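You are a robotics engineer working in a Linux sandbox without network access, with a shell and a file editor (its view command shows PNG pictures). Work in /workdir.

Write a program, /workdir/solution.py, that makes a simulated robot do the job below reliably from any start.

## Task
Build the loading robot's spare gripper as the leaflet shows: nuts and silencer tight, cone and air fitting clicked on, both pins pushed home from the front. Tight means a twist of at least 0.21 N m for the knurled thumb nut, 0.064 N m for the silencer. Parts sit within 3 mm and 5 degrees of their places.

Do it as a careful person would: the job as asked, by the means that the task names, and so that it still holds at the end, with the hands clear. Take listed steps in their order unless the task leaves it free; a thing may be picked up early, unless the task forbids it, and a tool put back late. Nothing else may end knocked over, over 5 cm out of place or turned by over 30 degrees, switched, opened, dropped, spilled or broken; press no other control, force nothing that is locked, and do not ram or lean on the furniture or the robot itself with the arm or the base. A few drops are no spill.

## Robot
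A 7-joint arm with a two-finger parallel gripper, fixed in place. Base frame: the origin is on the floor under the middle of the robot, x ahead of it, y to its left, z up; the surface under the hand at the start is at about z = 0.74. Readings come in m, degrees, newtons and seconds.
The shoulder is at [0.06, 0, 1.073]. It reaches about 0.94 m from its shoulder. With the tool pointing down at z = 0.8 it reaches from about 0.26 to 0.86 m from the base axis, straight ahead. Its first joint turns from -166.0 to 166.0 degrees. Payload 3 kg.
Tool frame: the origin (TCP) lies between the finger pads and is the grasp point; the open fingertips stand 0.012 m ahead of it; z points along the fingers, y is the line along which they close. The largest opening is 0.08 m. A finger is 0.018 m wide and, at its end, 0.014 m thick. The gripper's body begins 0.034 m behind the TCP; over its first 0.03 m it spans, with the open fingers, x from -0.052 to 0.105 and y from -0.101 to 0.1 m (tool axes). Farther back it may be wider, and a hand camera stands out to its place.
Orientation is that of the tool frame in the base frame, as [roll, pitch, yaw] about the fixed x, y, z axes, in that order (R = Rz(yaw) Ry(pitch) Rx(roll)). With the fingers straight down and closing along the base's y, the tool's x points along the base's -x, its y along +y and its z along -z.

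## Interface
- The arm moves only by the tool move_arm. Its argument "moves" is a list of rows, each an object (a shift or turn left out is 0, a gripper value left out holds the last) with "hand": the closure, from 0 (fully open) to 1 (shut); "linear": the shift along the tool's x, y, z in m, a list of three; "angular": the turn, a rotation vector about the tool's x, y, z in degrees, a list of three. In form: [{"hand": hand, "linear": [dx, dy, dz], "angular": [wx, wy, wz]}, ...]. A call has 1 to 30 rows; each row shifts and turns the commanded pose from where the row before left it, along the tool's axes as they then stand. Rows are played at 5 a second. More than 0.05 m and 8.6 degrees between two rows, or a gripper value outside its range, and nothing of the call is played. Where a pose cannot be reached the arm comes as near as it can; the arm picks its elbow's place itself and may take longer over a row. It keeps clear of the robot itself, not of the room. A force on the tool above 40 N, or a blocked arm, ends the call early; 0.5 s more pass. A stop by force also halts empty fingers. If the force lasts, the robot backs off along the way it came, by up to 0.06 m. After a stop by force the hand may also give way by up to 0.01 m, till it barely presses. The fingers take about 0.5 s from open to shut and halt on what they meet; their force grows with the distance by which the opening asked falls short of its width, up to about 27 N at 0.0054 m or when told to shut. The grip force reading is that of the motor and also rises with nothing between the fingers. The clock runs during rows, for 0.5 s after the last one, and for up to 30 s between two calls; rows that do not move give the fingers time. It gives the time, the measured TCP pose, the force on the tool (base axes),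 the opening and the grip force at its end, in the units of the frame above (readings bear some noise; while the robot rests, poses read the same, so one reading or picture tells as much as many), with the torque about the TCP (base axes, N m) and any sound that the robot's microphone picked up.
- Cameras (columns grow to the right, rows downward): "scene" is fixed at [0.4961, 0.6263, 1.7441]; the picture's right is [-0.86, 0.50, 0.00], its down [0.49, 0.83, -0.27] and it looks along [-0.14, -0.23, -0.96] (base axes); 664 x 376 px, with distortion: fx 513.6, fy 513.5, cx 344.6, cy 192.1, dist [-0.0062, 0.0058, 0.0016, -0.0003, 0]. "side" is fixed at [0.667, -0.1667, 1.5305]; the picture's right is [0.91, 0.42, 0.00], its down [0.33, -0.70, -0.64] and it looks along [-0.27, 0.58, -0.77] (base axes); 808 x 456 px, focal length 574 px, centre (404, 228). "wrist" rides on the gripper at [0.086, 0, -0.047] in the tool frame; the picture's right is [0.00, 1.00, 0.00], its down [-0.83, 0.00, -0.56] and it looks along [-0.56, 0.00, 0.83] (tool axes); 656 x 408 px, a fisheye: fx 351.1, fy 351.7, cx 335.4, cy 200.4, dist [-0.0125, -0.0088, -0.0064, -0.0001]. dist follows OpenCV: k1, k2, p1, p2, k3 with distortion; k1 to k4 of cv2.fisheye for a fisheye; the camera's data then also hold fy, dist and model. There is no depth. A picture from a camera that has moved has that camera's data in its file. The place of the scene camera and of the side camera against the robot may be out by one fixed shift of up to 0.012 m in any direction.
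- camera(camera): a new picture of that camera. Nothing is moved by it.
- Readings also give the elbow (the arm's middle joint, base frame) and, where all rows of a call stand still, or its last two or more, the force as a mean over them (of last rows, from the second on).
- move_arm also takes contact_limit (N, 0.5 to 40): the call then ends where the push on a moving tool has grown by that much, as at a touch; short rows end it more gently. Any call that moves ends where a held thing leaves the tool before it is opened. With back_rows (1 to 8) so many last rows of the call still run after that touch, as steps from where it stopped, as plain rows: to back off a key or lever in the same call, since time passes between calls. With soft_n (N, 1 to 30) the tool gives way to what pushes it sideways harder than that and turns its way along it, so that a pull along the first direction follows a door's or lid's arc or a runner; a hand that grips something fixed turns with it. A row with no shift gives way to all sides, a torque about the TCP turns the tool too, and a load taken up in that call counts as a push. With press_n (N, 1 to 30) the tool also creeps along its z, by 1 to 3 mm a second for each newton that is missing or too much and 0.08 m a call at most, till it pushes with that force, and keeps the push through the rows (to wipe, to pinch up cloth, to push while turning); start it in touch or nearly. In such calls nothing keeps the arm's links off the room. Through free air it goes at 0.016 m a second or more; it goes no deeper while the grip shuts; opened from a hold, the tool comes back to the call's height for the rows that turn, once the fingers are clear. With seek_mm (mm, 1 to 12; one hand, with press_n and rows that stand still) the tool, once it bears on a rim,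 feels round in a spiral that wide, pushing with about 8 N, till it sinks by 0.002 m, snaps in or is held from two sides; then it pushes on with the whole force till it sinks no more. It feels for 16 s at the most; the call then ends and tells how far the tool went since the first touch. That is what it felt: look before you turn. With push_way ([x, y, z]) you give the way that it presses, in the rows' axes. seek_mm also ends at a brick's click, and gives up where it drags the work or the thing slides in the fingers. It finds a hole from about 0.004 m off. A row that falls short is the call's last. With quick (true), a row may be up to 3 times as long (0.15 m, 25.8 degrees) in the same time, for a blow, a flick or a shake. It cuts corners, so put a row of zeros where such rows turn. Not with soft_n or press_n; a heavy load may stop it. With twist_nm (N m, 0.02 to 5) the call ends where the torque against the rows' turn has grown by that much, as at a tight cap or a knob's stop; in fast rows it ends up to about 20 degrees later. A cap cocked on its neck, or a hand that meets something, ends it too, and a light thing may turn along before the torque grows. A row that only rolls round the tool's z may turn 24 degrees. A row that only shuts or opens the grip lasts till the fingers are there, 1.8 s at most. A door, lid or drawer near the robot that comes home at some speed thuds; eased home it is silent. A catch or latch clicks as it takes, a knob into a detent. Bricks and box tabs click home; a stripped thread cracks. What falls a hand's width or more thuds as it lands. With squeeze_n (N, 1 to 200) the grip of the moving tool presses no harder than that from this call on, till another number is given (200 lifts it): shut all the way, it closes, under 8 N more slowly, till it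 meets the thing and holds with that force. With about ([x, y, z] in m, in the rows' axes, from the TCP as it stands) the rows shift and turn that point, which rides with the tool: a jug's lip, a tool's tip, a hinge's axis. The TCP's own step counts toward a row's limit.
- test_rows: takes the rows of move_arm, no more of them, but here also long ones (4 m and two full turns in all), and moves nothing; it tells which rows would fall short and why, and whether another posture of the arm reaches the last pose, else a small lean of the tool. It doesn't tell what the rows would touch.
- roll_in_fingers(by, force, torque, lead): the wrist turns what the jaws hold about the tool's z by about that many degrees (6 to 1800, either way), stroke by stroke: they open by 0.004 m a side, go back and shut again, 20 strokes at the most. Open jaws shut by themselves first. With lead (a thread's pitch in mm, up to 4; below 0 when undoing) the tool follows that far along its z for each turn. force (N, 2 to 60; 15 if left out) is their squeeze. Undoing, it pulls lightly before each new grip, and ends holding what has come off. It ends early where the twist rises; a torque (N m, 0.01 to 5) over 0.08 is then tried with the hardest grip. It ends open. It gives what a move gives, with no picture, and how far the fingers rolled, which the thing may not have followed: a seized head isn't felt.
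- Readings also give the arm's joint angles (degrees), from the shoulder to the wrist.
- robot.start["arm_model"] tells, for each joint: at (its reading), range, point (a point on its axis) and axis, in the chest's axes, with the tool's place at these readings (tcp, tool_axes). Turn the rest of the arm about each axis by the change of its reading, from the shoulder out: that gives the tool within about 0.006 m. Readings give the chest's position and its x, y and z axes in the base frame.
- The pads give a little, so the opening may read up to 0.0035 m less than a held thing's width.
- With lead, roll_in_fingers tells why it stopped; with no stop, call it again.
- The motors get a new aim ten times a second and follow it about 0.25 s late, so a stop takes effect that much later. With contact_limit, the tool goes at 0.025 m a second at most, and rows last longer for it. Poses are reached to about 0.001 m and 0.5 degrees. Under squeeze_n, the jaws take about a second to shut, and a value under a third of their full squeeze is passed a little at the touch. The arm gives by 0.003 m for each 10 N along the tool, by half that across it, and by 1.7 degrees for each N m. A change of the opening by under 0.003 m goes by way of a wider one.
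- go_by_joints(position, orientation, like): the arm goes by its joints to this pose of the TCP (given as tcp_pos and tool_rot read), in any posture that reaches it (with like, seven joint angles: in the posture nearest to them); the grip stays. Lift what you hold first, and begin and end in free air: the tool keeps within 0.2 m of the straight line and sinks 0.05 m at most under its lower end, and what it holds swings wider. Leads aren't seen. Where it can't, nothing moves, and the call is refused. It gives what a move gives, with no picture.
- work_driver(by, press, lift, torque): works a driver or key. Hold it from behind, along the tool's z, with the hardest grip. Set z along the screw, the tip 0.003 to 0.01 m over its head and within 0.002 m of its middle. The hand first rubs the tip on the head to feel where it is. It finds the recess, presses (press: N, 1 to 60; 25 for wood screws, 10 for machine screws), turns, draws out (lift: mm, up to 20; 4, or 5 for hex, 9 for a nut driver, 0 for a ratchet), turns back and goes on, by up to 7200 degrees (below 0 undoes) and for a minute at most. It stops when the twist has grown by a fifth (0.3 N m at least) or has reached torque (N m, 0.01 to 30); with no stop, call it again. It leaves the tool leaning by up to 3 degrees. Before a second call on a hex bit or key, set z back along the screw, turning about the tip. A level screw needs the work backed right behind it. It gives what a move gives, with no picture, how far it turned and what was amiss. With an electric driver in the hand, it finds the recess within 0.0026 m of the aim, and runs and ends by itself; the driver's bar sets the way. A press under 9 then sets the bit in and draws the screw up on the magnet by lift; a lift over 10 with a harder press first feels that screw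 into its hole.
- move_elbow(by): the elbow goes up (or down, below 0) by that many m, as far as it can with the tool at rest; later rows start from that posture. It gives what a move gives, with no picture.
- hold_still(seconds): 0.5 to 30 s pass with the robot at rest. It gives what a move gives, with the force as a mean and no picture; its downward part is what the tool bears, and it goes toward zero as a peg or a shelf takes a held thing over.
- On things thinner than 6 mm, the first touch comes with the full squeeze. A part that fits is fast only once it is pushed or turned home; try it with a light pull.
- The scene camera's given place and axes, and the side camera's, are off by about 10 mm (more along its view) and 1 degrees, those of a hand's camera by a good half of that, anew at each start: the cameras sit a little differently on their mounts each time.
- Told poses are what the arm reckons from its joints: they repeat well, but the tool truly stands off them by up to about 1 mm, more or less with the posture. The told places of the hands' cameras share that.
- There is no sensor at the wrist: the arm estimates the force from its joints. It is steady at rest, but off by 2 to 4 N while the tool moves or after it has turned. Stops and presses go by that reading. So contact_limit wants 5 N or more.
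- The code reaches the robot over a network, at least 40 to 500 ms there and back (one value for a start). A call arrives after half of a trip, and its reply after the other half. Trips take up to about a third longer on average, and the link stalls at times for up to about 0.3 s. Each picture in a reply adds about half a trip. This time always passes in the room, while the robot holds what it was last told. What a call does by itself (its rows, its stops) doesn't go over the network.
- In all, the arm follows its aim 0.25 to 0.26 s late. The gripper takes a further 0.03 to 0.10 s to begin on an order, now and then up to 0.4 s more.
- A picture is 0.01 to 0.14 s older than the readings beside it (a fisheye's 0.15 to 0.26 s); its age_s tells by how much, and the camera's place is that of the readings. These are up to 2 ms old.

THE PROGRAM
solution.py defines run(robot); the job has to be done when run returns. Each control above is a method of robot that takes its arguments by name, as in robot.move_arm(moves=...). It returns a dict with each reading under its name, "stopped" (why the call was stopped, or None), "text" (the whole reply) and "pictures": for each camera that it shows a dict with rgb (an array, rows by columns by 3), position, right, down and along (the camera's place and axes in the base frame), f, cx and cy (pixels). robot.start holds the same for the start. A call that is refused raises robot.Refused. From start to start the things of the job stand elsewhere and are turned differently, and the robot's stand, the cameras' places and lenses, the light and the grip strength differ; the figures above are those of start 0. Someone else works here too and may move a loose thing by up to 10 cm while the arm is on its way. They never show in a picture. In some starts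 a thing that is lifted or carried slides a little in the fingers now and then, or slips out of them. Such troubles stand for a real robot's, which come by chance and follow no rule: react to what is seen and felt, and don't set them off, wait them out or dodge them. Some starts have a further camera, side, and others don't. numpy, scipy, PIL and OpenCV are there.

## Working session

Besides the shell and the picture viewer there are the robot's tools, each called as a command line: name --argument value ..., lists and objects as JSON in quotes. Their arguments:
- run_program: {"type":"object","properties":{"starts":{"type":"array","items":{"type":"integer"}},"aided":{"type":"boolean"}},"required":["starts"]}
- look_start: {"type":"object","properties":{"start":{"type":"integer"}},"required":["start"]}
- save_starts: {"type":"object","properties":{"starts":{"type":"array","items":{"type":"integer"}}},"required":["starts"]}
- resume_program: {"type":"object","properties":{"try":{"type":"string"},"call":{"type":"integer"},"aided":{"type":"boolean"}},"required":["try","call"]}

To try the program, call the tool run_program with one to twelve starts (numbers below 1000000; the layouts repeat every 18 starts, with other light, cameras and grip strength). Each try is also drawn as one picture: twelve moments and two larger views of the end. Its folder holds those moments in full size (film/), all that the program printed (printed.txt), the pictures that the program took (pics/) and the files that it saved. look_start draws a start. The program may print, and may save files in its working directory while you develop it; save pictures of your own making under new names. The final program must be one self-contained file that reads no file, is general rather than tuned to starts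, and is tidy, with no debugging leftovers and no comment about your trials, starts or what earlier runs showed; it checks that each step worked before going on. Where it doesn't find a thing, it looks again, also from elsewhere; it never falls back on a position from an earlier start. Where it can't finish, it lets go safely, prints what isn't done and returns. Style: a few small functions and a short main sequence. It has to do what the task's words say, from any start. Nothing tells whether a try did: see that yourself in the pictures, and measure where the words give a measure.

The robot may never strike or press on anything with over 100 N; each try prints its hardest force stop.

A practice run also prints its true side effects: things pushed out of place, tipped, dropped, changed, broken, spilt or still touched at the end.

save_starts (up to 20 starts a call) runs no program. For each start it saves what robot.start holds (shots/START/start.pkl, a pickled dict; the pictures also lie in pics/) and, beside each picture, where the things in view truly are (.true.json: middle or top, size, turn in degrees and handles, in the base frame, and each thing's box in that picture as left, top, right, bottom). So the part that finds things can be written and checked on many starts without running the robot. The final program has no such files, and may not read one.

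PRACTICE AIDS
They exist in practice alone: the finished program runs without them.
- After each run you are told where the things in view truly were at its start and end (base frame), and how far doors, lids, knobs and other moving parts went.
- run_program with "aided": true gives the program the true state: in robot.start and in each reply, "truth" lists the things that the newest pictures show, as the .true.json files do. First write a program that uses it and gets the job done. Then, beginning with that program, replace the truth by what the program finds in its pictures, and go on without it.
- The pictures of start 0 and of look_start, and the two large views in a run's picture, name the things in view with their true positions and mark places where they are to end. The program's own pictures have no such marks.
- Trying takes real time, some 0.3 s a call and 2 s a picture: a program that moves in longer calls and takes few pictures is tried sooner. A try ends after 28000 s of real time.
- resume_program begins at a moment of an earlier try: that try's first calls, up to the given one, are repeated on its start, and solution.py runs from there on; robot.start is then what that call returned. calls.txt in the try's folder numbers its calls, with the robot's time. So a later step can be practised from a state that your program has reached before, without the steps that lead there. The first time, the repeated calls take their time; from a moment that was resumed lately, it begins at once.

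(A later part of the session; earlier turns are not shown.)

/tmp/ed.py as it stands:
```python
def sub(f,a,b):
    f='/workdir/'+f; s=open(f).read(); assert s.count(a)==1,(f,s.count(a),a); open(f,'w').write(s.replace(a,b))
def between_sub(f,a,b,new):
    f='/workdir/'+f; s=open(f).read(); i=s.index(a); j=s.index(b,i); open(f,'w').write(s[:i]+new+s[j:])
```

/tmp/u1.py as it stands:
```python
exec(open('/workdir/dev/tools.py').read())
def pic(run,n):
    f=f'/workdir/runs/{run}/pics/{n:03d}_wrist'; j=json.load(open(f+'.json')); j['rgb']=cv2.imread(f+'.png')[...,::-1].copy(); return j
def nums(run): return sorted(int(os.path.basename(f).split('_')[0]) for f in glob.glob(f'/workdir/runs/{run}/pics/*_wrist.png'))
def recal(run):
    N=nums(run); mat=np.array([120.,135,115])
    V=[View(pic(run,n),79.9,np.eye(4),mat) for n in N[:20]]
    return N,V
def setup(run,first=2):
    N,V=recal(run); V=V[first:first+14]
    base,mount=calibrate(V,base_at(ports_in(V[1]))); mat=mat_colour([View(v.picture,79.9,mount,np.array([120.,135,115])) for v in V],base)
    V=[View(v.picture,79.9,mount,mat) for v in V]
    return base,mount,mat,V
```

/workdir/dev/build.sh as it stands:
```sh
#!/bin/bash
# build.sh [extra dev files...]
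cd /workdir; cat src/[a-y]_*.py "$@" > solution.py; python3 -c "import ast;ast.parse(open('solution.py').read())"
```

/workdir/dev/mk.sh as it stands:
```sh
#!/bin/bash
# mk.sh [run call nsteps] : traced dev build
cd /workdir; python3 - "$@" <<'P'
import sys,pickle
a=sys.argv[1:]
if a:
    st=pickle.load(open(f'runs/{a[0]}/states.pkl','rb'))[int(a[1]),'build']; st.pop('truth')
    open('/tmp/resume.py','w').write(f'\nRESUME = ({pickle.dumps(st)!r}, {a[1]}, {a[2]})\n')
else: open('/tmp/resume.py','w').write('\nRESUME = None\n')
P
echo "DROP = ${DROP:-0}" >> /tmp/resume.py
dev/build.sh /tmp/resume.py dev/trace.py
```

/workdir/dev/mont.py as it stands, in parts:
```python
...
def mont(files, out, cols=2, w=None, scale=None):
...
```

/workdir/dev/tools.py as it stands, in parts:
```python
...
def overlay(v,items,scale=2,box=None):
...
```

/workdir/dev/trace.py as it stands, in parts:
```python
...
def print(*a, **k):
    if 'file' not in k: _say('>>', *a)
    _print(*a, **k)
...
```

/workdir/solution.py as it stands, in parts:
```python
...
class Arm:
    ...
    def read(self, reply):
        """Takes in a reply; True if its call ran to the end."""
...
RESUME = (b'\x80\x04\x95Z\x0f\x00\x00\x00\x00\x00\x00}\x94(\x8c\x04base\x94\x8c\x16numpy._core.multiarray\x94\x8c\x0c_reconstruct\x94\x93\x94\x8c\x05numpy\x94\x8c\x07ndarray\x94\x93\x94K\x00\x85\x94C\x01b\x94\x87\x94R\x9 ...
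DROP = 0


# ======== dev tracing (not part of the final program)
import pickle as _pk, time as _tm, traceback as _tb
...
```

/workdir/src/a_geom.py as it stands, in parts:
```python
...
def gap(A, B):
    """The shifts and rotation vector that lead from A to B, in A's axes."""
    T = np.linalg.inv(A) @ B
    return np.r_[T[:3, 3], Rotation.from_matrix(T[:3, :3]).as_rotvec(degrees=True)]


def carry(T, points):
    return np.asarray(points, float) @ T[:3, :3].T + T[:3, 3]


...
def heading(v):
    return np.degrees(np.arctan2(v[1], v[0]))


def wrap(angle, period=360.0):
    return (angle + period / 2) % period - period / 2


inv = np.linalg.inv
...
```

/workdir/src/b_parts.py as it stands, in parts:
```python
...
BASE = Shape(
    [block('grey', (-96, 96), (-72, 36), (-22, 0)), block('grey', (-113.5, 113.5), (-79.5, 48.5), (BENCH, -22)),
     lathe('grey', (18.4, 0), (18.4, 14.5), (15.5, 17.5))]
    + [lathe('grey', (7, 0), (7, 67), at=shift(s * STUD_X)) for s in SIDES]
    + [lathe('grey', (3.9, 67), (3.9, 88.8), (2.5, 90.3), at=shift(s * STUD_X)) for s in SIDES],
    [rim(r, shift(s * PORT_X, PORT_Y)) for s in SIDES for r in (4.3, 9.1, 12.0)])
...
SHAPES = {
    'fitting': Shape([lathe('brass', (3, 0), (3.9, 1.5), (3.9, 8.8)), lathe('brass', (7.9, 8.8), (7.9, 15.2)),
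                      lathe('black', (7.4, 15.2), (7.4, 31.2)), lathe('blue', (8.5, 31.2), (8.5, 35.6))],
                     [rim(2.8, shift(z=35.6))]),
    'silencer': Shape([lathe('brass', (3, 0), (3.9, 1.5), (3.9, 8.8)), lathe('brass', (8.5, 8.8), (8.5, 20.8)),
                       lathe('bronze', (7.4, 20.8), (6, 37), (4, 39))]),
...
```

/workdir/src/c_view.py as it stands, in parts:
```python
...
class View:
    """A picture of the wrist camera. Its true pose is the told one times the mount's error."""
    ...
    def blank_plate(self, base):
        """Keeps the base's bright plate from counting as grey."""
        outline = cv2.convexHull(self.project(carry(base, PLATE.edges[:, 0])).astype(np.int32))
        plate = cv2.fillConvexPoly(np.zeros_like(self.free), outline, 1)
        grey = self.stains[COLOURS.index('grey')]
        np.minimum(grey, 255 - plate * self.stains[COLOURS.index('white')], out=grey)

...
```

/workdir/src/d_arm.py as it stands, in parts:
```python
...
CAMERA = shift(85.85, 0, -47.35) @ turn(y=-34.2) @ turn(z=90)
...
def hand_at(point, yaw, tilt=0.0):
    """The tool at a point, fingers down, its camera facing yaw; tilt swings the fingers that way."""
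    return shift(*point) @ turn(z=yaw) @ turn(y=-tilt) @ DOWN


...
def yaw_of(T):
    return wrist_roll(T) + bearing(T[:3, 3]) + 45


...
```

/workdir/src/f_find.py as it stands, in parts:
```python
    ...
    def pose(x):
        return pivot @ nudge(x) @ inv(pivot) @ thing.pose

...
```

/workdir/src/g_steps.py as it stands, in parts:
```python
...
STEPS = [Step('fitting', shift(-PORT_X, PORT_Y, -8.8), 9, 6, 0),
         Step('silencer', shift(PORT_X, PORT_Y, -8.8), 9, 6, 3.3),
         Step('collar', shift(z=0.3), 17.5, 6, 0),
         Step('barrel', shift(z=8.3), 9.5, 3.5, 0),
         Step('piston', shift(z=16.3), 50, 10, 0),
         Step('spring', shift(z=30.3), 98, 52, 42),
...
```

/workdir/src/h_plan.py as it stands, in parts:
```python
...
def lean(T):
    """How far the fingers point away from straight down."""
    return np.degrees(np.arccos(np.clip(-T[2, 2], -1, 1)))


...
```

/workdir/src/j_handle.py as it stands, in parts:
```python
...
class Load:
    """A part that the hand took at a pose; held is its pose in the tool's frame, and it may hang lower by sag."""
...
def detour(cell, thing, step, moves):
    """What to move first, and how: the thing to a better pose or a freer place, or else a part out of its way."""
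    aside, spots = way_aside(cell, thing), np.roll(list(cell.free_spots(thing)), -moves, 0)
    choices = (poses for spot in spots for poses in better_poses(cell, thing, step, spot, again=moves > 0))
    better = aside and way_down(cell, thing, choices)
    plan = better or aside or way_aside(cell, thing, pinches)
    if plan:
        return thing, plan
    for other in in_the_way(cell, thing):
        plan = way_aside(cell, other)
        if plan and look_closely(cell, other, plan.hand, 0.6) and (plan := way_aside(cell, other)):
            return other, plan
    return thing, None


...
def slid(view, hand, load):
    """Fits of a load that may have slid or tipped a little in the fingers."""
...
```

```bash
cd /workdir; d=$(ls -d runs/027* | tail -1); echo $d; cut -c1-260 $d/trace.txt; dev/mk.sh 026_start356 1036 1
```

```text
runs/027_start354
#763 1293s JAW cpu 2
#765 1296s   look True [0.8, 0.8] moved [-0.2 -0.1  0.3 -0.2 -0.1 -0.1] 
#765 1296s   plan holds jaw[62, 88, -27]z-0.0 1.00 None
#765 1296s   detour 0 jaw[62, 88, -27]z-0.0 1.00 end z None
#767 1329s   FORGET jaw[62, 88, -27]z-0.0 1.00 
#773 1343s   raked [136.6  86.6  17.2] 16.20030037034815
#779 1353s   stock 3 ['jaw[93, 96, -27]z-0.0 0.77 '] missing {} []
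#781 1358s   look True [0.84, 0.84] moved [ 0.1 -0.1 -0.1 -0.3 -0.3 -0.1] 
#781 1358s   plan holds jaw[93, 96, -27]z-0.0 0.77 None
#781 1358s   detour 1 jaw[93, 96, -27]z-0.0 0.77 end z None
#783 1392s   FORGET jaw[93, 96, -27]z-0.0 0.77 
#789 1404s   raked [135.3  64.6  18.7] 16.10120932156375
#795 1412s   stock 3 ['jaw[109, 74, -27]z-0.0 0.76 '] missing {} []
#797 1419s   look True [0.85, 0.85] moved [ 0.2  0.3  0.4 -0.1 -0.4 -0.2] 
#797 1419s   plan holds jaw[108, 74, -27]z-0.0 0.76 None
#798 1419s   plan holds jaw[108, 74, -27]z-0.0 0.76 c25.2 lean 29/29 roll -144/30 w23.8 at [-11.6  -0.   10.7]
#799 1419s   plan holds jaw[108, 74, -27]z-0.0 0.76 c25.3 lean 29/28 roll -144/46 w23.8 at [-11.6  -0.   10.7]
#799 1419s   detour 2 jaw[108, 74, -27]z-0.0 0.76 end z -0.0
#806 1448s   grasp w 24.0 off [ 0.4 -0.5 -0.5  0.1 -0.1  0.4] F [ 0.8 -1.4  1.4] g 34.9
#806 1448s   set down at [-314.8  -79.8  -24.4]
#810 1458s   regard True 27 [-0.7 -0.1  1.7  0.1  1.8 -0.1] 0.75 0.79 
#816 1472s   straighten [71, 43, 25, 104, -58, 54, -46] > [82, -12, 2, 130, 0, 61, 84]
#818 1476s   look True [0.91, 0.91] moved [ 1.1  0.1  1.2  0.1 -0.1 -0.1] 
#819 1476s   plan holds jaw[-284, -49, -27]z-0.0 1.00 c24.0 lean 37/55 roll -129/36 w32 at [-12.8  -0.   59.6]
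#825 1486s   grasp w 31.6 off [ 0.3  0.2 -0.4 -0.3  0.2 -0.1] F [ 1.  -1.7  0.8] g 33.8
#828 1494s   regard True 21 [-0.2 -0.1  0.7  0.1  1.6 -0.1] 0.61 0.61 
#830 1500s   push True [29.7, 0.1] at [0.3 0.2 0.1] F [-1.   0.6 -0.1] J [52, 19, -14, 125, 67, 71, -142]
#832 1504s   fasten True  left -0.0 F [-2.5 -0.4  5.5]
#836 1511s   inspect 0.7 [(0.7, 0.64), (1.6, 0.61), (8.9, 0.46)] 
#836 1511s >> The gripper is built.
```

```bash
cd /workdir && python3 - <<'E'
exec(open('/tmp/ed.py').read())
sub('src/j_handle.py','''"""What to move first, and how: the thing to a better pose or a freer place, or else a part out of its way."""''','''"""What to move first, and its plan if any: the thing to a better pose or freer place, or a part out of its way."""''')
E
dev/build.sh && python3 -m py_compile solution.py && awk 'length>120' solution.py | wc -l; grep -c "_say\|RESUME\|pickle\|can_pinch" solution.py; diff bak/solution_025.py solution.py | grep -c '^[<>]'; python3 -m pyflakes solution.py 2>&1 | head -5; cp solution.py bak/solution_028.py; cp -r src bak/src_028
```

```text
0
0
84
python3.13: No module named pyflakes
```

run_program --starts '[366,367,368,369,370,371,372,373,374,375,376,377]'

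```text
start 366: the program ran to its end; ended at 1405 s after 813 calls; force stops 0; side effects: none; picture: runs/028_start366/film.png
truly, at the start (base frame, m): seal collar middle [0.215, 0.584, 0.744], turned 132.0 degrees; cylinder barrel middle [0.53, 0.483, 0.769], turned -12.0 degrees; piston middle [0.418, 0.602, 0.796], turned -167.0 degrees; return spring middle [0.385, 0.33, 0.756], turned 170.0 degrees; gripper head middle [0.192, 0.458, 0.758], turned 124.0 degrees; rod bush middle [0.334, 0.697, 0.759], turned 87.0 degrees; gripper jaw middle [0.472, 0.523, 0.782], turned 62.0 degrees; lock pin middle [0.424, 0.269, 0.756], turned -45.0 degrees; jaw pad middle [0.513, 0.16, 0.757], turned 130.0 degrees; gripper jaw middle [0.506, 0.368, 0.782], turned 131.0 degrees; lock pin middle [0.466, 0.227, 0.756], turned -45.0 degrees; jaw pad middle [0.302, 0.364, 0.757], turned -68.0 degrees; drive cone middle [0.205, 0.8, 0.754], turned -7.0 degrees; knurled thumb nut middle [0.119, 0.635, 0.75], turned -62.0 degrees; knurled thumb nut middle [0.125, 0.761, 0.75], turned -5.0 degrees; air fitting middle [0.657, 0.3, 0.752], turned -167.0 degrees
truly, at the end (base frame, m): seal collar middle [0.378, 0.492, 0.776], turned 22.0 degrees; cylinder barrel middle [0.379, 0.492, 0.809], turned 106.0 degrees; piston middle [0.379, 0.492, 0.844], turned -180.0 degrees; return spring middle [0.379, 0.492, 0.818], turned -147.0 degrees; gripper head middle [0.379, 0.491, 0.857], turned 135.0 degrees; rod bush middle [0.379, 0.492, 0.86], turned 169.0 degrees; gripper jaw middle [0.401, 0.469, 0.895], turned -45.0 degrees; lock pin middle [0.349, 0.504, 0.864], turned -46.0 degrees; jaw pad middle [0.357, 0.513, 0.925], turned 135.0 degrees; gripper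 jaw middle [0.357, 0.513, 0.895], turned 135.0 degrees; lock pin middle [0.391, 0.46, 0.864], turned -44.0 degrees; jaw pad middle [0.401, 0.469, 0.925], turned -45.0 degrees; drive cone middle [0.379, 0.492, 0.9], turned 8.0 degrees; knurled thumb nut middle [0.322, 0.548, 0.863], turned 3.0 degrees; knurled thumb nut middle [0.435, 0.435, 0.863], turned 38.0 degrees; air fitting middle [0.298, 0.496, 0.781], turned -48.0 degrees
Trying again: the jaw slipped out of the fingers.
The gripper is built.

start 367: the program ran to its end; ended at 1386 s after 849 calls; force stops 2, the hardest at 40 N; side effects: none; picture: runs/028_start367/film.png
truly, at the start (base frame, m): seal collar middle [0.008, 0.755, 0.744], turned 168.0 degrees; cylinder barrel middle [0.115, 0.527, 0.769], turned -153.0 degrees; piston middle [-0.055, 0.677, 0.796], turned 79.0 degrees; return spring middle [0.379, 0.362, 0.756], turned 109.0 degrees; gripper head middle [0.219, 0.345, 0.758], turned -43.0 degrees; rod bush middle [0.256, 0.668, 0.759], turned -175.0 degrees; gripper jaw middle [0.533, 0.328, 0.786], turned 66.0 degrees; lock pin middle [0.353, 0.269, 0.756], turned -45.0 degrees; jaw pad middle [0.487, 0.255, 0.757], turned -63.0 degrees; gripper jaw middle [0.469, 0.52, 0.782], turned 83.0 degrees; lock pin middle [0.395, 0.227, 0.756], turned -45.0 degrees; jaw pad middle [0.368, 0.601, 0.757], turned 23.0 degrees; drive cone middle [0.133, 0.765, 0.754], turned 151.0 degrees; knurled thumb nut middle [0.147, 0.664, 0.75], turned -26.0 degrees; knurled thumb nut middle [-0.028, 0.599, 0.75], turned -74.0 degrees; air fitting middle [0.6, 0.363, 0.748], turned -48.0 degrees
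truly, at the end (base frame, m): seal collar middle [0.308, 0.492, 0.776], turned 168.0 degrees; cylinder barrel middle [0.308, 0.492, 0.809], turned -168.0 degrees; piston middle [0.307, 0.492, 0.844], turned 31.0 degrees; return spring middle [0.307, 0.492, 0.818], turned 59.0 degrees; gripper head middle [0.307, 0.491, 0.857], turned -45.0 degrees; rod bush middle [0.307, 0.492, 0.86], turned -172.0 degrees; gripper jaw middle [0.286, 0.513, 0.895], turned 135.0 degrees; lock pin middle [0.277, 0.505, 0.864], turned -47.0 degrees; jaw pad middle [0.286, 0.513, 0.925], turned -45.0 degrees; gripper jaw middle [0.33, 0.469, 0.895], turned 135.0 degrees; lock pin middle [0.32, 0.46, 0.864], turned -44.0 degrees; jaw pad middle [0.33, 0.47, 0.925], turned 135.0 degrees; drive cone middle [0.307, 0.492, 0.9], turned 128.0 degrees; knurled thumb nut middle [0.251, 0.548, 0.863], turned 12.0 degrees; knurled thumb nut middle [0.364, 0.435, 0.863], turned -89.0 degrees; air fitting middle [0.227, 0.496, 0.781], turned -58.0 degrees
Trying again: the barrel slipped out of the fingers.
Trying again: the nut slipped out of the fingers.
The gripper is built.

start 368: the program ran to its end; ended at 1316 s after 793 calls; force stops 1, the hardest at 40 N; side effects: none; picture: runs/028_start368/film.png
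truly, at the start (base frame, m): seal collar middle [0.691, 0.482, 0.744], turned 170.0 degrees; cylinder barrel middle [0.586, 0.345, 0.769], turned 70.0 degrees; piston middle [0.693, 0.331, 0.796], turned -109.0 degrees; return spring middle [0.373, 0.528, 0.756], turned 151.0 degrees; gripper head middle [0.418, 0.168, 0.758], turned 93.0 degrees; rod bush middle [0.351, 0.266, 0.759], turned -159.0 degrees; gripper jaw middle [0.481, -0.224, 0.782], turned 104.0 degrees; lock pin middle [0.44, -0.059, 0.756], turned -90.0 degrees; jaw pad middle [0.528, -0.1, 0.757], turned 132.0 degrees; gripper jaw middle [0.665, 0.138, 0.782], turned -107.0 degrees; lock pin middle [0.44, -0.119, 0.756], turned -90.0 degrees; jaw pad middle [0.565, -0.162, 0.757], turned -85.0 degrees; drive cone middle [0.52, 0.404, 0.754], turned -88.0 degrees; knurled thumb nut middle [0.488, 0.285, 0.75], turned -74.0 degrees; knurled thumb nut middle [0.448, 0.443, 0.75], turned -103.0 degrees; air fitting middle [0.64, -0.17, 0.765], turned -90.0 degrees
truly, at the end (base frame, m): seal collar middle [0.565, 0.13, 0.776], turned -143.0 degrees; cylinder barrel middle [0.565, 0.13, 0.809], turned 57.0 degrees; piston middle [0.566, 0.13, 0.844], turned -123.0 degrees; return spring middle [0.566, 0.131, 0.818], turned 108.0 degrees; gripper head middle [0.566, 0.129, 0.857], turned 90.0 degrees; rod bush middle [0.566, 0.13, 0.86], turned -140.0 degrees; gripper jaw middle [0.566, 0.16, 0.895], turned -90.0 degrees; lock pin middle [0.553, 0.098, 0.864], turned -88.0 degrees; jaw pad middle [0.566, 0.098, 0.925], turned 90.0 degrees; gripper jaw middle [0.566, 0.098, 0.895], turned 90.0 degrees; lock pin middle [0.553, 0.161, 0.864], turned -92.0 degrees; jaw pad middle [0.566, 0.161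, 0.925], turned -90.0 degrees; drive cone middle [0.566, 0.13, 0.9], turned -110.0 degrees; knurled thumb nut middle [0.565, 0.05, 0.863], turned -3.0 degrees; knurled thumb nut middle [0.565, 0.21, 0.863], turned -71.0 degrees; air fitting middle [0.511, 0.19, 0.781], turned -15.0 degrees
Trying again: the fingers did not close on the collar.
The gripper is built.

start 369: the program ran to its end; ended at 1655 s after 967 calls; force stops 0; side effects: none; picture: runs/028_start369/film.png
truly, at the start (base frame, m): seal collar middle [0.148, 0.703, 0.744], turned -72.0 degrees; cylinder barrel middle [0.126, 0.432, 0.769], turned 13.0 degrees; piston middle [0.418, 0.571, 0.796], turned -21.0 degrees; return spring middle [0.354, 0.603, 0.756], turned -147.0 degrees; gripper head middle [0.292, 0.289, 0.758], turned -38.0 degrees; rod bush middle [0.27, 0.544, 0.759], turned 157.0 degrees; gripper jaw middle [0.713, 0.353, 0.782], turned -170.0 degrees; lock pin middle [0.424, 0.199, 0.756], turned -45.0 degrees; jaw pad middle [0.235, 0.507, 0.757], turned -111.0 degrees; gripper jaw middle [0.394, 0.125, 0.782], turned 25.0 degrees; lock pin middle [0.466, 0.156, 0.756], turned -45.0 degrees; jaw pad middle [0.617, 0.135, 0.757], turned 5.0 degrees; drive cone middle [0.252, 0.608, 0.754], turned -24.0 degrees; knurled thumb nut middle [0.045, 0.473, 0.75], turned -39.0 degrees; knurled thumb nut middle [0.179, 0.543, 0.75], turned -57.0 degrees; air fitting middle [0.666, 0.297, 0.748], turned 135.0 degrees
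truly, at the end (base frame, m): seal collar middle [0.378, 0.42, 0.776], turned -84.0 degrees; cylinder barrel middle [0.378, 0.421, 0.809], turned 18.0 degrees; piston middle [0.379, 0.422, 0.844], turned -25.0 degrees; return spring middle [0.379, 0.422, 0.818], turned -174.0 degrees; gripper head middle [0.378, 0.422, 0.857], turned -45.0 degrees; rod bush middle [0.379, 0.422, 0.86], turned -153.0 degrees; gripper jaw middle [0.4, 0.4, 0.895], turned 135.0 degrees; lock pin middle [0.391, 0.391, 0.864], turned -45.0 degrees; jaw pad middle [0.356, 0.444, 0.925], turned -45.0 degrees; gripper jaw middle [0.356, 0.444, 0.895], turned 135.0 degrees; lock pin middle [0.347, 0.435, 0.864], turned -47.0 degrees; jaw pad middle [0.4, 0.4, 0.925], turned 135.0 degrees; drive cone middle [0.379, 0.422, 0.9], turned -22.0 degrees; knurled thumb nut middle [0.322, 0.477, 0.863], turned 12.0 degrees; knurled thumb nut middle [0.435, 0.364, 0.863], turned -27.0 degrees; air fitting middle [0.298, 0.425, 0.781], turned 91.0 degrees
Trying again: the jaw slipped out of the fingers.
Trying again: the pad slipped out of the fingers.
Trying again: the fingers met something over the pad.
Trying again: the pad does not go into its place.
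The gripper is built.

start 370: the program ran to its end; ended at 1193 s after 757 calls; force stops 1, the hardest at 40 N; side effects: none; picture: runs/028_start370/film.png
truly, at the start (base frame, m): seal collar middle [0.456, 0.503, 0.744], turned 119.0 degrees; cylinder barrel middle [0.618, 0.229, 0.769], turned 95.0 degrees; piston middle [0.345, 0.474, 0.796], turned -24.0 degrees; return spring middle [0.317, 0.181, 0.756], turned 30.0 degrees; gripper head middle [0.38, 0.138, 0.758], turned -85.0 degrees; rod bush middle [0.588, 0.334, 0.759], turned 2.0 degrees; gripper jaw middle [0.514, -0.183, 0.782], turned -138.0 degrees; lock pin middle [0.39, -0.059, 0.756], turned -90.0 degrees; jaw pad middle [0.662, -0.022, 0.757], turned -125.0 degrees; gripper jaw middle [0.643, 0.056, 0.782], turned 132.0 degrees; lock pin middle [0.39, -0.119, 0.756], turned -90.0 degrees; jaw pad middle [0.613, 0.163, 0.757], turned -40.0 degrees; drive cone middle [0.447, 0.397, 0.754], turned 82.0 degrees; knurled thumb nut middle [0.372, 0.299, 0.75], turned -129.0 degrees; knurled thumb nut middle [0.394, 0.387, 0.75], turned -76.0 degrees; air fitting middle [0.57, -0.161, 0.762], turned 93.0 degrees
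truly, at the end (base frame, m): seal collar middle [0.514, 0.129, 0.776], turned 111.0 degrees; cylinder barrel middle [0.515, 0.129, 0.809], turned 95.0 degrees; piston middle [0.515, 0.129, 0.844], turned -78.0 degrees; return spring middle [0.515, 0.13, 0.818], turned 43.0 degrees; gripper head middle [0.514, 0.13, 0.857], turned -90.0 degrees; rod bush middle [0.515, 0.129, 0.86], turned 78.0 degrees; gripper jaw middle [0.515, 0.161, 0.895], turned -90.0 degrees; lock pin middle [0.502, 0.161, 0.864], turned -92.0 degrees; jaw pad middle [0.515, 0.161, 0.925], turned -90.0 degrees; gripper jaw middle [0.515, 0.099, 0.895], turned -90.0 degrees; lock pin middle [0.502, 0.098, 0.864], turned -88.0 degrees; jaw pad middle [0.515, 0.099, 0.925], turned -90.0 degrees; drive cone middle [0.515, 0.129, 0.9], turned 52.0 degrees; knurled thumb nut middle [0.515, 0.05, 0.863], turned -110.0 degrees; knurled thumb nut middle [0.515, 0.21, 0.863], turned -14.0 degrees; air fitting middle [0.461, 0.19, 0.781], turned -158.0 degrees
The gripper is built.

start 371: the program ran to its end; ended at 1294 s after 778 calls; force stops 2, the hardest at 40 N; side effects: none; picture: runs/028_start371/film.png
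truly, at the start (base frame, m): seal collar middle [0.359, 0.429, 0.744], turned -112.0 degrees; cylinder barrel middle [0.593, -0.028, 0.769], turned -6.0 degrees; piston middle [0.689, 0.124, 0.796], turned 111.0 degrees; return spring middle [0.641, 0.056, 0.756], turned 164.0 degrees; gripper head middle [0.362, 0.142, 0.758], turned -64.0 degrees; rod bush middle [0.567, 0.255, 0.759], turned 7.0 degrees; gripper jaw middle [0.669, -0.014, 0.782], turned -99.0 degrees; lock pin middle [0.39, -0.159, 0.756], turned -90.0 degrees; jaw pad middle [0.733, -0.144, 0.757], turned 46.0 degrees; gripper jaw middle [0.495, -0.297, 0.782], turned 83.0 degrees; lock pin middle [0.39, -0.219, 0.756], turned -90.0 degrees; jaw pad middle [0.507, -0.348, 0.757], turned -17.0 degrees; drive cone middle [0.598, 0.398, 0.754], turned 131.0 degrees; knurled thumb nut middle [0.425, 0.301, 0.75], turned 99.0 degrees; knurled thumb nut middle [0.439, 0.369, 0.75], turned -99.0 degrees; air fitting middle [0.59, -0.27, 0.765], turned -90.0 degrees
truly, at the end (base frame, m): seal collar middle [0.514, 0.03, 0.776], turned -140.0 degrees; cylinder barrel middle [0.515, 0.03, 0.809], turned 57.0 degrees; piston middle [0.515, 0.03, 0.844], turned 96.0 degrees; return spring middle [0.516, 0.031, 0.818], turned -150.0 degrees; gripper head middle [0.515, 0.029, 0.857], turned -89.0 degrees; rod bush middle [0.515, 0.03, 0.86], turned 48.0 degrees; gripper jaw middle [0.515, 0.06, 0.895], turned -90.0 degrees; lock pin middle [0.503, -0.002, 0.864], turned -89.0 degrees; jaw pad middle [0.515, -0.002, 0.925], turned 90.0 degrees; gripper jaw middle [0.516, -0.001, 0.895], turned -90.0 degrees; lock pin middle [0.502, 0.06, 0.864], turned -91.0 degrees; jaw pad middle [0.515, 0.06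, 0.925], turned 90.0 degrees; drive cone middle [0.515, 0.03, 0.9], turned 98.0 degrees; knurled thumb nut middle [0.515, 0.11, 0.863], turned 153.0 degrees; knurled thumb nut middle [0.515, -0.05, 0.863], turned -62.0 degrees; air fitting middle [0.461, 0.09, 0.781], turned 93.0 degrees
The gripper is built.

start 372: the program ran to its end; ended at 1363 s after 800 calls; force stops 1, the hardest at 40 N; side effects: none; picture: runs/028_start372/film.png
truly, at the start (base frame, m): seal collar middle [0.108, 0.526, 0.744], turned 27.0 degrees; cylinder barrel middle [0.233, 0.616, 0.769], turned 160.0 degrees; piston middle [0.195, 0.807, 0.796], turned 125.0 degrees; return spring middle [0.2, 0.538, 0.756], turned 156.0 degrees; gripper head middle [0.221, 0.385, 0.758], turned -36.0 degrees; rod bush middle [0.275, 0.564, 0.759], turned -178.0 degrees; gripper jaw middle [0.636, 0.394, 0.782], turned 143.0 degrees; lock pin middle [0.374, 0.196, 0.756], turned 140.0 degrees; jaw pad middle [0.311, 0.272, 0.757], turned 67.0 degrees; gripper jaw middle [0.459, 0.451, 0.756], turned 44.0 degrees; lock pin middle [0.431, 0.191, 0.756], turned -45.0 degrees; jaw pad middle [0.49, 0.28, 0.757], turned 1.0 degrees; drive cone middle [0.139, 0.711, 0.754], turned 60.0 degrees; knurled thumb nut middle [0.143, 0.58, 0.75], turned -43.0 degrees; knurled thumb nut middle [0.032, 0.558, 0.75], turned -12.0 degrees; air fitting middle [0.608, 0.297, 0.765], turned -45.0 degrees
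truly, at the end (base frame, m): seal collar middle [0.343, 0.456, 0.776], turned 63.0 degrees; cylinder barrel middle [0.343, 0.456, 0.809], turned 173.0 degrees; piston middle [0.344, 0.456, 0.844], turned 146.0 degrees; return spring middle [0.344, 0.457, 0.818], turned -127.0 degrees; gripper head middle [0.343, 0.456, 0.857], turned -45.0 degrees; rod bush middle [0.344, 0.456, 0.86], turned -178.0 degrees; gripper jaw middle [0.321, 0.479, 0.895], turned 135.0 degrees; lock pin middle [0.312, 0.47, 0.864], turned -47.0 degrees; jaw pad middle [0.365, 0.434, 0.925], turned 135.0 degrees; gripper jaw middle [0.365, 0.435, 0.895], turned 135.0 degrees; lock pin middle [0.356, 0.425, 0.864], turned -43.0 degrees; jaw pad middle [0.321, 0.479, 0.925], turned -45.0 degrees; drive cone middle [0.344, 0.456, 0.901], turned 56.0 degrees; knurled thumb nut middle [0.286, 0.513, 0.863], turned 1.0 degrees; knurled thumb nut middle [0.399, 0.4, 0.863], turned 22.0 degrees; air fitting middle [0.262, 0.46, 0.781], turned -77.0 degrees
The gripper is built.

start 373: the program ran to its end; ended at 1483 s after 888 calls; force stops 0; side effects: none; picture: runs/028_start373/film.png
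truly, at the start (base frame, m): seal collar middle [0.408, 0.551, 0.744], turned 96.0 degrees; cylinder barrel middle [0.213, 0.503, 0.769], turned -69.0 degrees; piston middle [0.132, 0.74, 0.796], turned 136.0 degrees; return spring middle [0.08, 0.489, 0.756], turned -161.0 degrees; gripper head middle [0.286, 0.339, 0.758], turned -47.0 degrees; rod bush middle [0.146, 0.58, 0.759], turned 63.0 degrees; gripper jaw middle [0.383, 0.134, 0.782], turned -145.0 degrees; lock pin middle [0.424, 0.199, 0.756], turned -45.0 degrees; jaw pad middle [0.691, 0.377, 0.757], turned -62.0 degrees; gripper jaw middle [0.52, 0.239, 0.782], turned 108.0 degrees; lock pin middle [0.466, 0.156, 0.756], turned -45.0 degrees; jaw pad middle [0.62, 0.178, 0.757], turned 57.0 degrees; drive cone middle [0.161, 0.655, 0.754], turned -43.0 degrees; knurled thumb nut middle [0.154, 0.435, 0.75], turned -50.0 degrees; knurled thumb nut middle [0.049, 0.59, 0.75], turned -60.0 degrees; air fitting middle [0.643, 0.262, 0.765], turned -45.0 degrees
truly, at the end (base frame, m): seal collar middle [0.379, 0.421, 0.776], turned 103.0 degrees; cylinder barrel middle [0.378, 0.421, 0.809], turned -74.0 degrees; piston middle [0.378, 0.421, 0.844], turned 104.0 degrees; return spring middle [0.379, 0.42, 0.818], turned -142.0 degrees; gripper head middle [0.378, 0.42, 0.857], turned -45.0 degrees; rod bush middle [0.378, 0.421, 0.86], turned 83.0 degrees; gripper jaw middle [0.356, 0.442, 0.895], turned -45.0 degrees; lock pin middle [0.347, 0.433, 0.864], turned -47.0 degrees; jaw pad middle [0.356, 0.443, 0.925], turned -45.0 degrees; gripper jaw middle [0.4, 0.398, 0.895], turned 135.0 degrees; lock pin middle [0.391, 0.389, 0.864], turned -44.0 degrees; jaw pad middle [0.4, 0.399, 0.925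], turned 135.0 degrees; drive cone middle [0.378, 0.421, 0.9], turned -77.0 degrees; knurled thumb nut middle [0.435, 0.364, 0.863], turned -13.0 degrees; knurled thumb nut middle [0.322, 0.477, 0.863], turned -27.0 degrees; air fitting middle [0.298, 0.425, 0.781], turned -66.0 degrees
Trying again: the spring slipped out of the fingers.
Trying again: the spring does not get to the mouth of its place.
The gripper is built.

start 374: the program ran to its end; ended at 2621 s after 1371 calls; force stops 1, the hardest at 40 N; side effects: none; picture: runs/028_start374/film.png
truly, at the start (base frame, m): seal collar middle [0.373, -0.009, 0.744], turned -171.0 degrees; cylinder barrel middle [0.562, -0.052, 0.769], turned -101.0 degrees; piston middle [0.503, -0.325, 0.796], turned -19.0 degrees; return spring middle [0.567, -0.154, 0.756], turned 21.0 degrees; gripper head middle [0.325, -0.195, 0.758], turned 165.0 degrees; rod bush middle [0.43, -0.362, 0.759], turned 41.0 degrees; gripper jaw middle [0.09, -0.5, 0.782], turned 59.0 degrees; lock pin middle [0.042, -0.374, 0.748], turned -68.0 degrees; jaw pad middle [0.355, -0.504, 0.757], turned -133.0 degrees; gripper jaw middle [0.403, -0.399, 0.782], turned -103.0 degrees; lock pin middle [0.015, -0.466, 0.756], turned -135.0 degrees; jaw pad middle [0.29, -0.581, 0.757], turned 32.0 degrees; drive cone middle [0.493, -0.253, 0.754], turned 154.0 degrees; knurled thumb nut middle [0.473, -0.163, 0.75], turned -140.0 degrees; knurled thumb nut middle [0.469, -0.055, 0.75], turned 164.0 degrees; air fitting middle [0.12, -0.643, 0.765], turned -135.0 degrees
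truly, at the end (base frame, m): seal collar middle [0.279, -0.379, 0.776], turned 174.0 degrees; cylinder barrel middle [0.28, -0.379, 0.809], turned -113.0 degrees; piston middle [0.28, -0.38, 0.844], turned -42.0 degrees; return spring middle [0.281, -0.381, 0.818], turned -45.0 degrees; gripper head middle [0.28, -0.378, 0.857], turned -135.0 degrees; rod bush middle [0.43, -0.362, 0.759], turned 41.0 degrees; gripper jaw middle [0.09, -0.5, 0.782], turned 59.0 degrees; lock pin middle [0.042, -0.374, 0.748], turned -68.0 degrees; jaw pad middle [0.355, -0.504, 0.757], turned -133.0 degrees; gripper jaw middle [0.403, -0.399, 0.782], turned -103.0 degrees; lock pin middle [0.015, -0.466, 0.756], turned -135.0 degrees; jaw pad middle [0.29, -0.581, 0.757], turned 32.0 degrees; drive cone middle [0.493, -0.253, 0.754], turned 154.0 degrees; knurled thumb nut middle [0.574, -0.164, 0.75], turned -131.0 degrees; knurled thumb nut middle [0.336, -0.322, 0.863], turned -149.0 degrees; air fitting middle [0.284, -0.298, 0.781], turned -49.0 degrees
Trying again: the nut does not go into its place.
Trying again: the nut does not go into its place.
Trying again: the nut does not go into its place.
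Trying again: the nut slipped out of the fingers.
Trying again: the nut does not go into its place.
Trying again: the nut does not go into its place.
Trying again: the nut does not go into its place.
Trying again: the nut does not go into its place.
Trying again: the nut does not go into its place.
Trying again: the nut does not go into its place.
Trying again: the nut does not go into its place.
Trying again: the nut does not go into its place.
Trying again: the nut does not go into its place.
Trying again: the nut does not go into its place.
Stopped: the nut is not in its place.
Not fitted: nut, bush, cone, jaw, jaw, pin, pin, pad, pad.

start 375: the program ran to its end; ended at 1213 s after 785 calls; force stops 1, the hardest at 40 N; side effects: none; picture: runs/028_start375/film.png
truly, at the start (base frame, m): seal collar middle [0.013, 0.541, 0.744], turned 179.0 degrees; cylinder barrel middle [0.241, 0.599, 0.769], turned -98.0 degrees; piston middle [0.183, 0.527, 0.796], turned -41.0 degrees; return spring middle [0.13, 0.482, 0.756], turned 53.0 degrees; gripper head middle [0.26, 0.291, 0.758], turned 114.0 degrees; rod bush middle [0.176, 0.432, 0.759], turned -29.0 degrees; gripper jaw middle [0.444, 0.547, 0.782], turned -36.0 degrees; lock pin middle [0.398, 0.205, 0.751], turned -119.0 degrees; jaw pad middle [0.617, 0.394, 0.757], turned 5.0 degrees; gripper jaw middle [0.541, 0.451, 0.782], turned -37.0 degrees; lock pin middle [0.466, 0.156, 0.756], turned -45.0 degrees; jaw pad middle [0.769, 0.324, 0.757], turned 5.0 degrees; drive cone middle [0.142, 0.56, 0.754], turned -58.0 degrees; knurled thumb nut middle [0.109, 0.527, 0.75], turned -45.0 degrees; knurled thumb nut middle [0.073, 0.603, 0.75], turned 123.0 degrees; air fitting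 middle [0.623, 0.287, 0.762], turned -51.0 degrees
truly, at the end (base frame, m): seal collar middle [0.378, 0.421, 0.776], turned 149.0 degrees; cylinder barrel middle [0.377, 0.421, 0.809], turned -110.0 degrees; piston middle [0.378, 0.421, 0.844], turned -66.0 degrees; return spring middle [0.379, 0.42, 0.818], turned 12.0 degrees; gripper head middle [0.379, 0.42, 0.857], turned 135.0 degrees; rod bush middle [0.378, 0.421, 0.86], turned -14.0 degrees; gripper jaw middle [0.401, 0.398, 0.895], turned -45.0 degrees; lock pin middle [0.348, 0.433, 0.864], turned -45.0 degrees; jaw pad middle [0.356, 0.442, 0.925], turned -45.0 degrees; gripper jaw middle [0.357, 0.442, 0.895], turned -45.0 degrees; lock pin middle [0.392, 0.39, 0.864], turned -44.0 degrees; jaw pad middle [0.401, 0.399, 0.925], turned -45.0 degrees; drive cone middle [0.378, 0.421, 0.9], turned -96.0 degrees; knurled thumb nut middle [0.435, 0.364, 0.863], turned 19.0 degrees; knurled thumb nut middle [0.322, 0.477, 0.863], turned 171.0 degrees; air fitting middle [0.298, 0.425, 0.781], turned 104.0 degrees
The gripper is built.

start 376: the program ran to its end; ended at 1280 s after 840 calls; force stops 1, the hardest at 40 N; side effects: none; picture: runs/028_start376/film.png
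truly, at the start (base frame, m): seal collar middle [0.503, 0.356, 0.744], turned -173.0 degrees; cylinder barrel middle [0.804, 0.009, 0.769], turned -126.0 degrees; piston middle [0.762, 0.141, 0.796], turned 10.0 degrees; return spring middle [0.696, 0.368, 0.756], turned -29.0 degrees; gripper head middle [0.507, 0.003, 0.758], turned 109.0 degrees; rod bush middle [0.785, 0.232, 0.759], turned -178.0 degrees; gripper jaw middle [0.726, 0.081, 0.782], turned -27.0 degrees; lock pin middle [0.54, -0.26, 0.756], turned -90.0 degrees; jaw pad middle [0.81, -0.18, 0.757], turned -89.0 degrees; gripper jaw middle [0.633, -0.323, 0.782], turned 177.0 degrees; lock pin middle [0.54, -0.32, 0.756], turned -90.0 degrees; jaw pad middle [0.799, -0.102, 0.757], turned 134.0 degrees; drive cone middle [0.689, 0.188, 0.754], turned -119.0 degrees; knurled thumb nut middle [0.638, 0.116, 0.75], turned -101.0 degrees; knurled thumb nut middle [0.534, 0.273, 0.75], turned -84.0 degrees; air fitting middle [0.74, -0.37, 0.765], turned -90.0 degrees
truly, at the end (base frame, m): seal collar middle [0.665, -0.071, 0.776], turned 175.0 degrees; cylinder barrel middle [0.665, -0.071, 0.809], turned -81.0 degrees; piston middle [0.665, -0.07, 0.844], turned 2.0 degrees; return spring middle [0.666, -0.071, 0.818], turned -71.0 degrees; gripper head middle [0.665, -0.071, 0.857], turned 90.0 degrees; rod bush middle [0.665, -0.071, 0.86], turned -125.0 degrees; gripper jaw middle [0.666, -0.102, 0.895], turned -89.0 degrees; lock pin middle [0.652, -0.103, 0.864], turned -88.0 degrees; jaw pad middle [0.666, -0.04, 0.925], turned -90.0 degrees; gripper jaw middle [0.666, -0.04, 0.895], turned -90.0 degrees; lock pin middle [0.653, -0.04, 0.864], turned -93.0 degrees; jaw pad middle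 [0.665, -0.102, 0.925], turned -89.0 degrees; drive cone middle [0.665, -0.07, 0.9], turned -175.0 degrees; knurled thumb nut middle [0.665, -0.15, 0.863], turned 53.0 degrees; knurled thumb nut middle [0.665, 0.01, 0.863], turned -28.0 degrees; air fitting middle [0.611, -0.01, 0.781], turned -44.0 degrees
The gripper is built.

start 377: the program ran to its end; ended at 1279 s after 807 calls; force stops 0; side effects: none; picture: runs/028_start377/film.png
truly, at the start (base frame, m): seal collar middle [0.407, 0.582, 0.744], turned -69.0 degrees; cylinder barrel middle [0.242, 0.493, 0.769], turned 110.0 degrees; piston middle [0.205, 0.432, 0.796], turned 121.0 degrees; return spring middle [0.557, 0.222, 0.756], turned 129.0 degrees; gripper head middle [0.319, 0.273, 0.758], turned -43.0 degrees; rod bush middle [0.355, 0.664, 0.759], turned 9.0 degrees; gripper jaw middle [0.562, 0.055, 0.782], turned 120.0 degrees; lock pin middle [0.459, 0.163, 0.756], turned -45.0 degrees; jaw pad middle [0.698, 0.307, 0.757], turned -69.0 degrees; gripper jaw middle [0.445, 0.491, 0.782], turned -12.0 degrees; lock pin middle [0.502, 0.121, 0.756], turned -45.0 degrees; jaw pad middle [0.251, 0.269, 0.757], turned 48.0 degrees; drive cone middle [0.238, 0.64, 0.754], turned 129.0 degrees; knurled thumb nut middle [0.13, 0.421, 0.75], turned -30.0 degrees; knurled thumb nut middle [0.112, 0.557, 0.75], turned -44.0 degrees; air fitting middle [0.679, 0.226, 0.765], turned -45.0 degrees
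truly, at the end (base frame, m): seal collar middle [0.414, 0.385, 0.776], turned -45.0 degrees; cylinder barrel middle [0.414, 0.385, 0.809], turned 89.0 degrees; piston middle [0.414, 0.385, 0.844], turned 102.0 degrees; return spring middle [0.415, 0.386, 0.818], turned 144.0 degrees; gripper head middle [0.415, 0.385, 0.857], turned -45.0 degrees; rod bush middle [0.414, 0.385, 0.86], turned 59.0 degrees; gripper jaw middle [0.392, 0.407, 0.895], turned -45.0 degrees; lock pin middle [0.383, 0.399, 0.864], turned -47.0 degrees; jaw pad middle [0.392, 0.408, 0.925], turned -45.0 degrees; gripper jaw middle [0.437, 0.364, 0.895], turned -45.0 degrees; lock pin middle [0.428, 0.355, 0.864], turned -43.0 degrees; jaw pad middle [0.437, 0.364, 0.925], turned -45.0 degrees; drive cone middle [0.414, 0.385, 0.9], turned 92.0 degrees; knurled thumb nut middle [0.357, 0.442, 0.863], turned 32.0 degrees; knurled thumb nut middle [0.47, 0.329, 0.863], turned 8.0 degrees; air fitting middle [0.333, 0.39, 0.781], turned 26.0 degrees
Trying again: the fingers did not close on the nut.
The gripper is built.
```

```bash
cd /workdir && export OMP_NUM_THREADS=1 && python3 - <<'E'
exec(open('/tmp/u1.py').read())
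run='028_start374'
base,mount,mat,V=setup(run)
print('base',gap(np.eye(4),base),'mount',gap(np.eye(4),mount))
N=nums(run); sel=[]
for n in N:
    if n<330: continue
    v=View(pic(run,n),28,mount,mat); T=v.told@inv(CAMERA); p=carry(inv(base),T[:3,3])
    if abs(abs(p[0])-80)<8 and abs(p[1])<8:
        sel.append(n); print(n,p.round(1),'yaw',round(wrap(yaw_of(T)-heading(base[:3,0]))),'lean',round(lean(T),1))
    if len(sel)>26: break
pickle.dump((base,mount,mat,sel),open('/tmp/s374.pkl','wb'))
E
```

```text
base [ 279.79 -378.28  771.94   -0.      0.   -134.97] mount [ -5.14  -3.92 -18.83  -0.08   0.38  -0.27]
404 [-81.2  -2.5 142.3] yaw -130 lean 0.3
418 [-82.   -3.5 109.4] yaw -129 lean 1.3
432 [-82.2  -3.6 110.5] yaw -129 lean 3.3
478 [-81.1  -1.  141.6] yaw -129 lean 0.1
492 [-82.5  -2.6 109.3] yaw -129 lean 0.5
505 [-82.7  -3.5 108.8] yaw -130 lean 1.7
552 [-81.2  -1.9 141.5] yaw -130 lean 0.5
566 [-83.1  -3.2 110.3] yaw -129 lean 0.1
580 [-83.5  -4.1 110. ] yaw -129 lean 1.5
764 [ 77.6  -2.  147.7] yaw -125 lean 0.4
778 [ 77.   -4.6 109. ] yaw -124 lean 0.5
792 [ 76.6  -4.7 109.1] yaw -124 lean 1.5
835 [ 78.6  -0.  147.6] yaw -124 lean 0.4
849 [ 77.3  -3.6 110.3] yaw -127 lean 1.3
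862 [ 77.3  -3.4 110.2] yaw -124 lean 2.5
904 [ 77.5  -0.4 149. ] yaw -124 lean 0.4
917 [ 77.9  -3.4 110. ] yaw -124 lean 0.3
931 [ 77.3  -3.6 108.1] yaw -124 lean 2.4
974 [ 77.   -2.  149.6] yaw -124 lean 0.2
987 [ 76.9  -2.7 109.5] yaw -125 lean 0.8
1001 [ 77.7  -3.6 110. ] yaw -124 lean 2.4
1044 [ 78.4  -1.2 149.4] yaw -124 lean 0.2
1058 [ 78.3  -2.7 110.6] yaw -124 lean 0.5
1071 [ 77.5  -3.  109.6] yaw -124 lean 2.4
1115 [ 79.2  -2.2 147. ] yaw -125 lean 0.2
1128 [ 77.8  -2.5 109.8] yaw -125 lean 0.6
1142 [ 77.9  -2.8 109.7] yaw -124 lean 3.2
```

View /workdir/runs/028_start374/film.png

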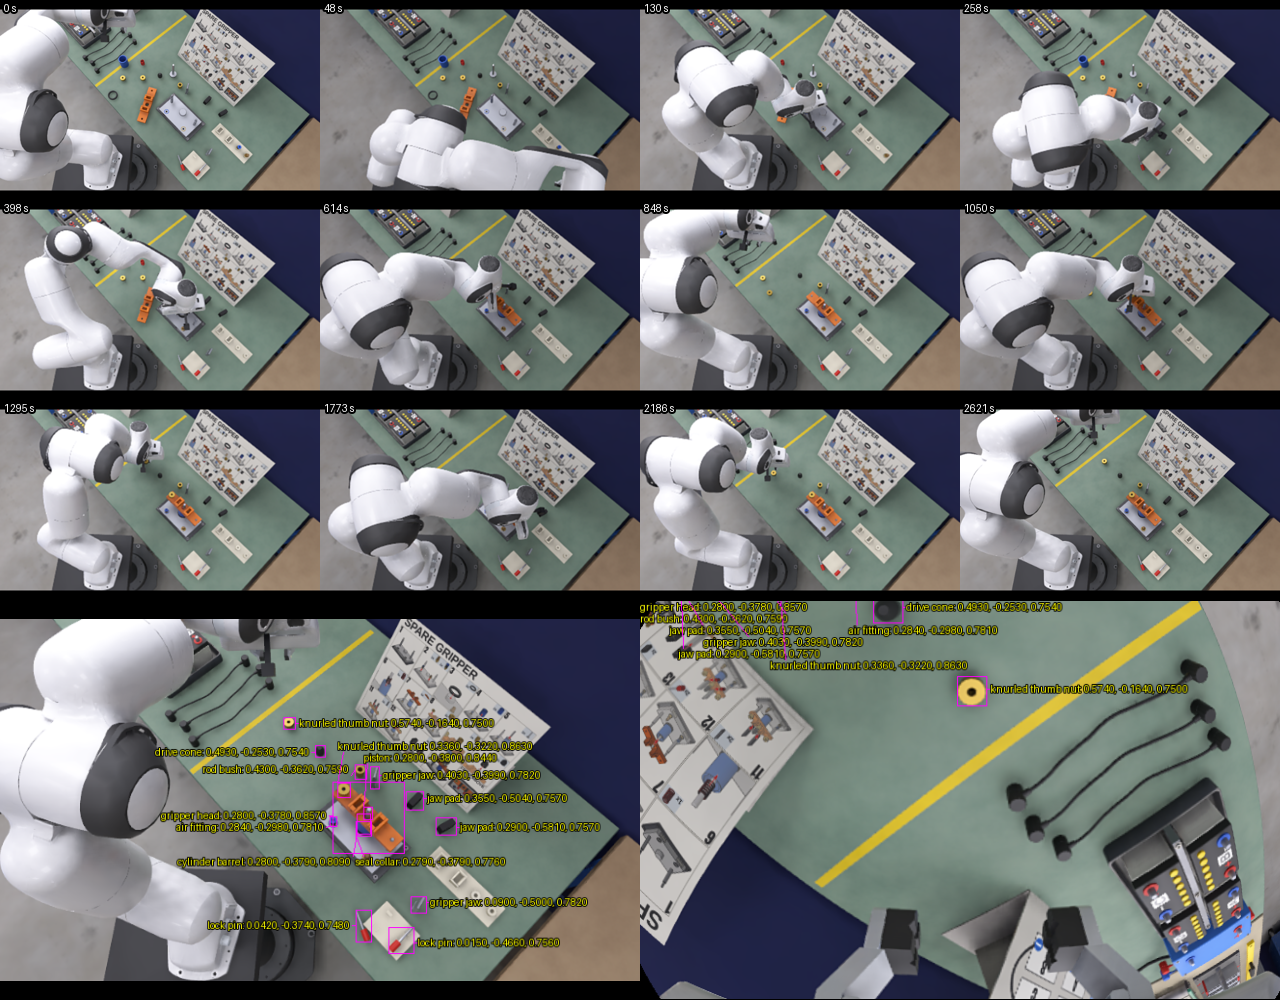

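```bash
cd /workdir && export OMP_NUM_THREADS=1 && timeout 100 python3 - <<'E'
exec(open('/tmp/u1.py').read())
run='028_start374'
base,mount,mat,sel=pickle.load(open('/tmp/s374.pkl','rb')); ims=[]
for n in (404,418,764,778):
    v=View(pic(run,n),28.4,mount,mat); v.blank_plate(base); T=v.told@inv(CAMERA)
    load=Load('nut',T,inv(hand_at((0,0,21),0)),28.6)
    b=max(slid(v,T,load),key=score_of); print(n,round(b.score,2),'in tool',(inv(T)@b.pose)[:3,3],'lean',np.degrees(np.arccos(b.pose[2,2])).round(1),'in base',carry(inv(base),b.pose[:3,3]))
    ims.append(overlay(v,[(SHAPES['nut'],b.pose),(SHAPES['head'],base@STEPS[6].seat),(BASE,base)],3,600))
mont(ims,'/tmp/a.png',2)
fs=[f'/workdir/runs/028_start{s}/pics/{nums(f"028_start{s}")[-1]:03d}_wrist.png' for s in (368,369,370,371,372,373,375,376,377)]
mont(fs,'/tmp/b.png',3,w=460)
E
```

```text
404 0.59 in tool [ 0.52  0.39 15.83] lean 1.7 in base [-80.65  -2.41 126.46]
418 0.59 in tool [ 1.49  0.37 16.31] lean 0.5 in base [-80.58  -2.23  93.12]
764 0.49 in tool [ 1.41  0.27 15.91] lean 0.3 in base [ 78.71  -0.93 131.85]
778 0.46 in tool [ 2.78  0.31 15.71] lean 0.4 in base [78.84 -2.31 93.3 ]
```

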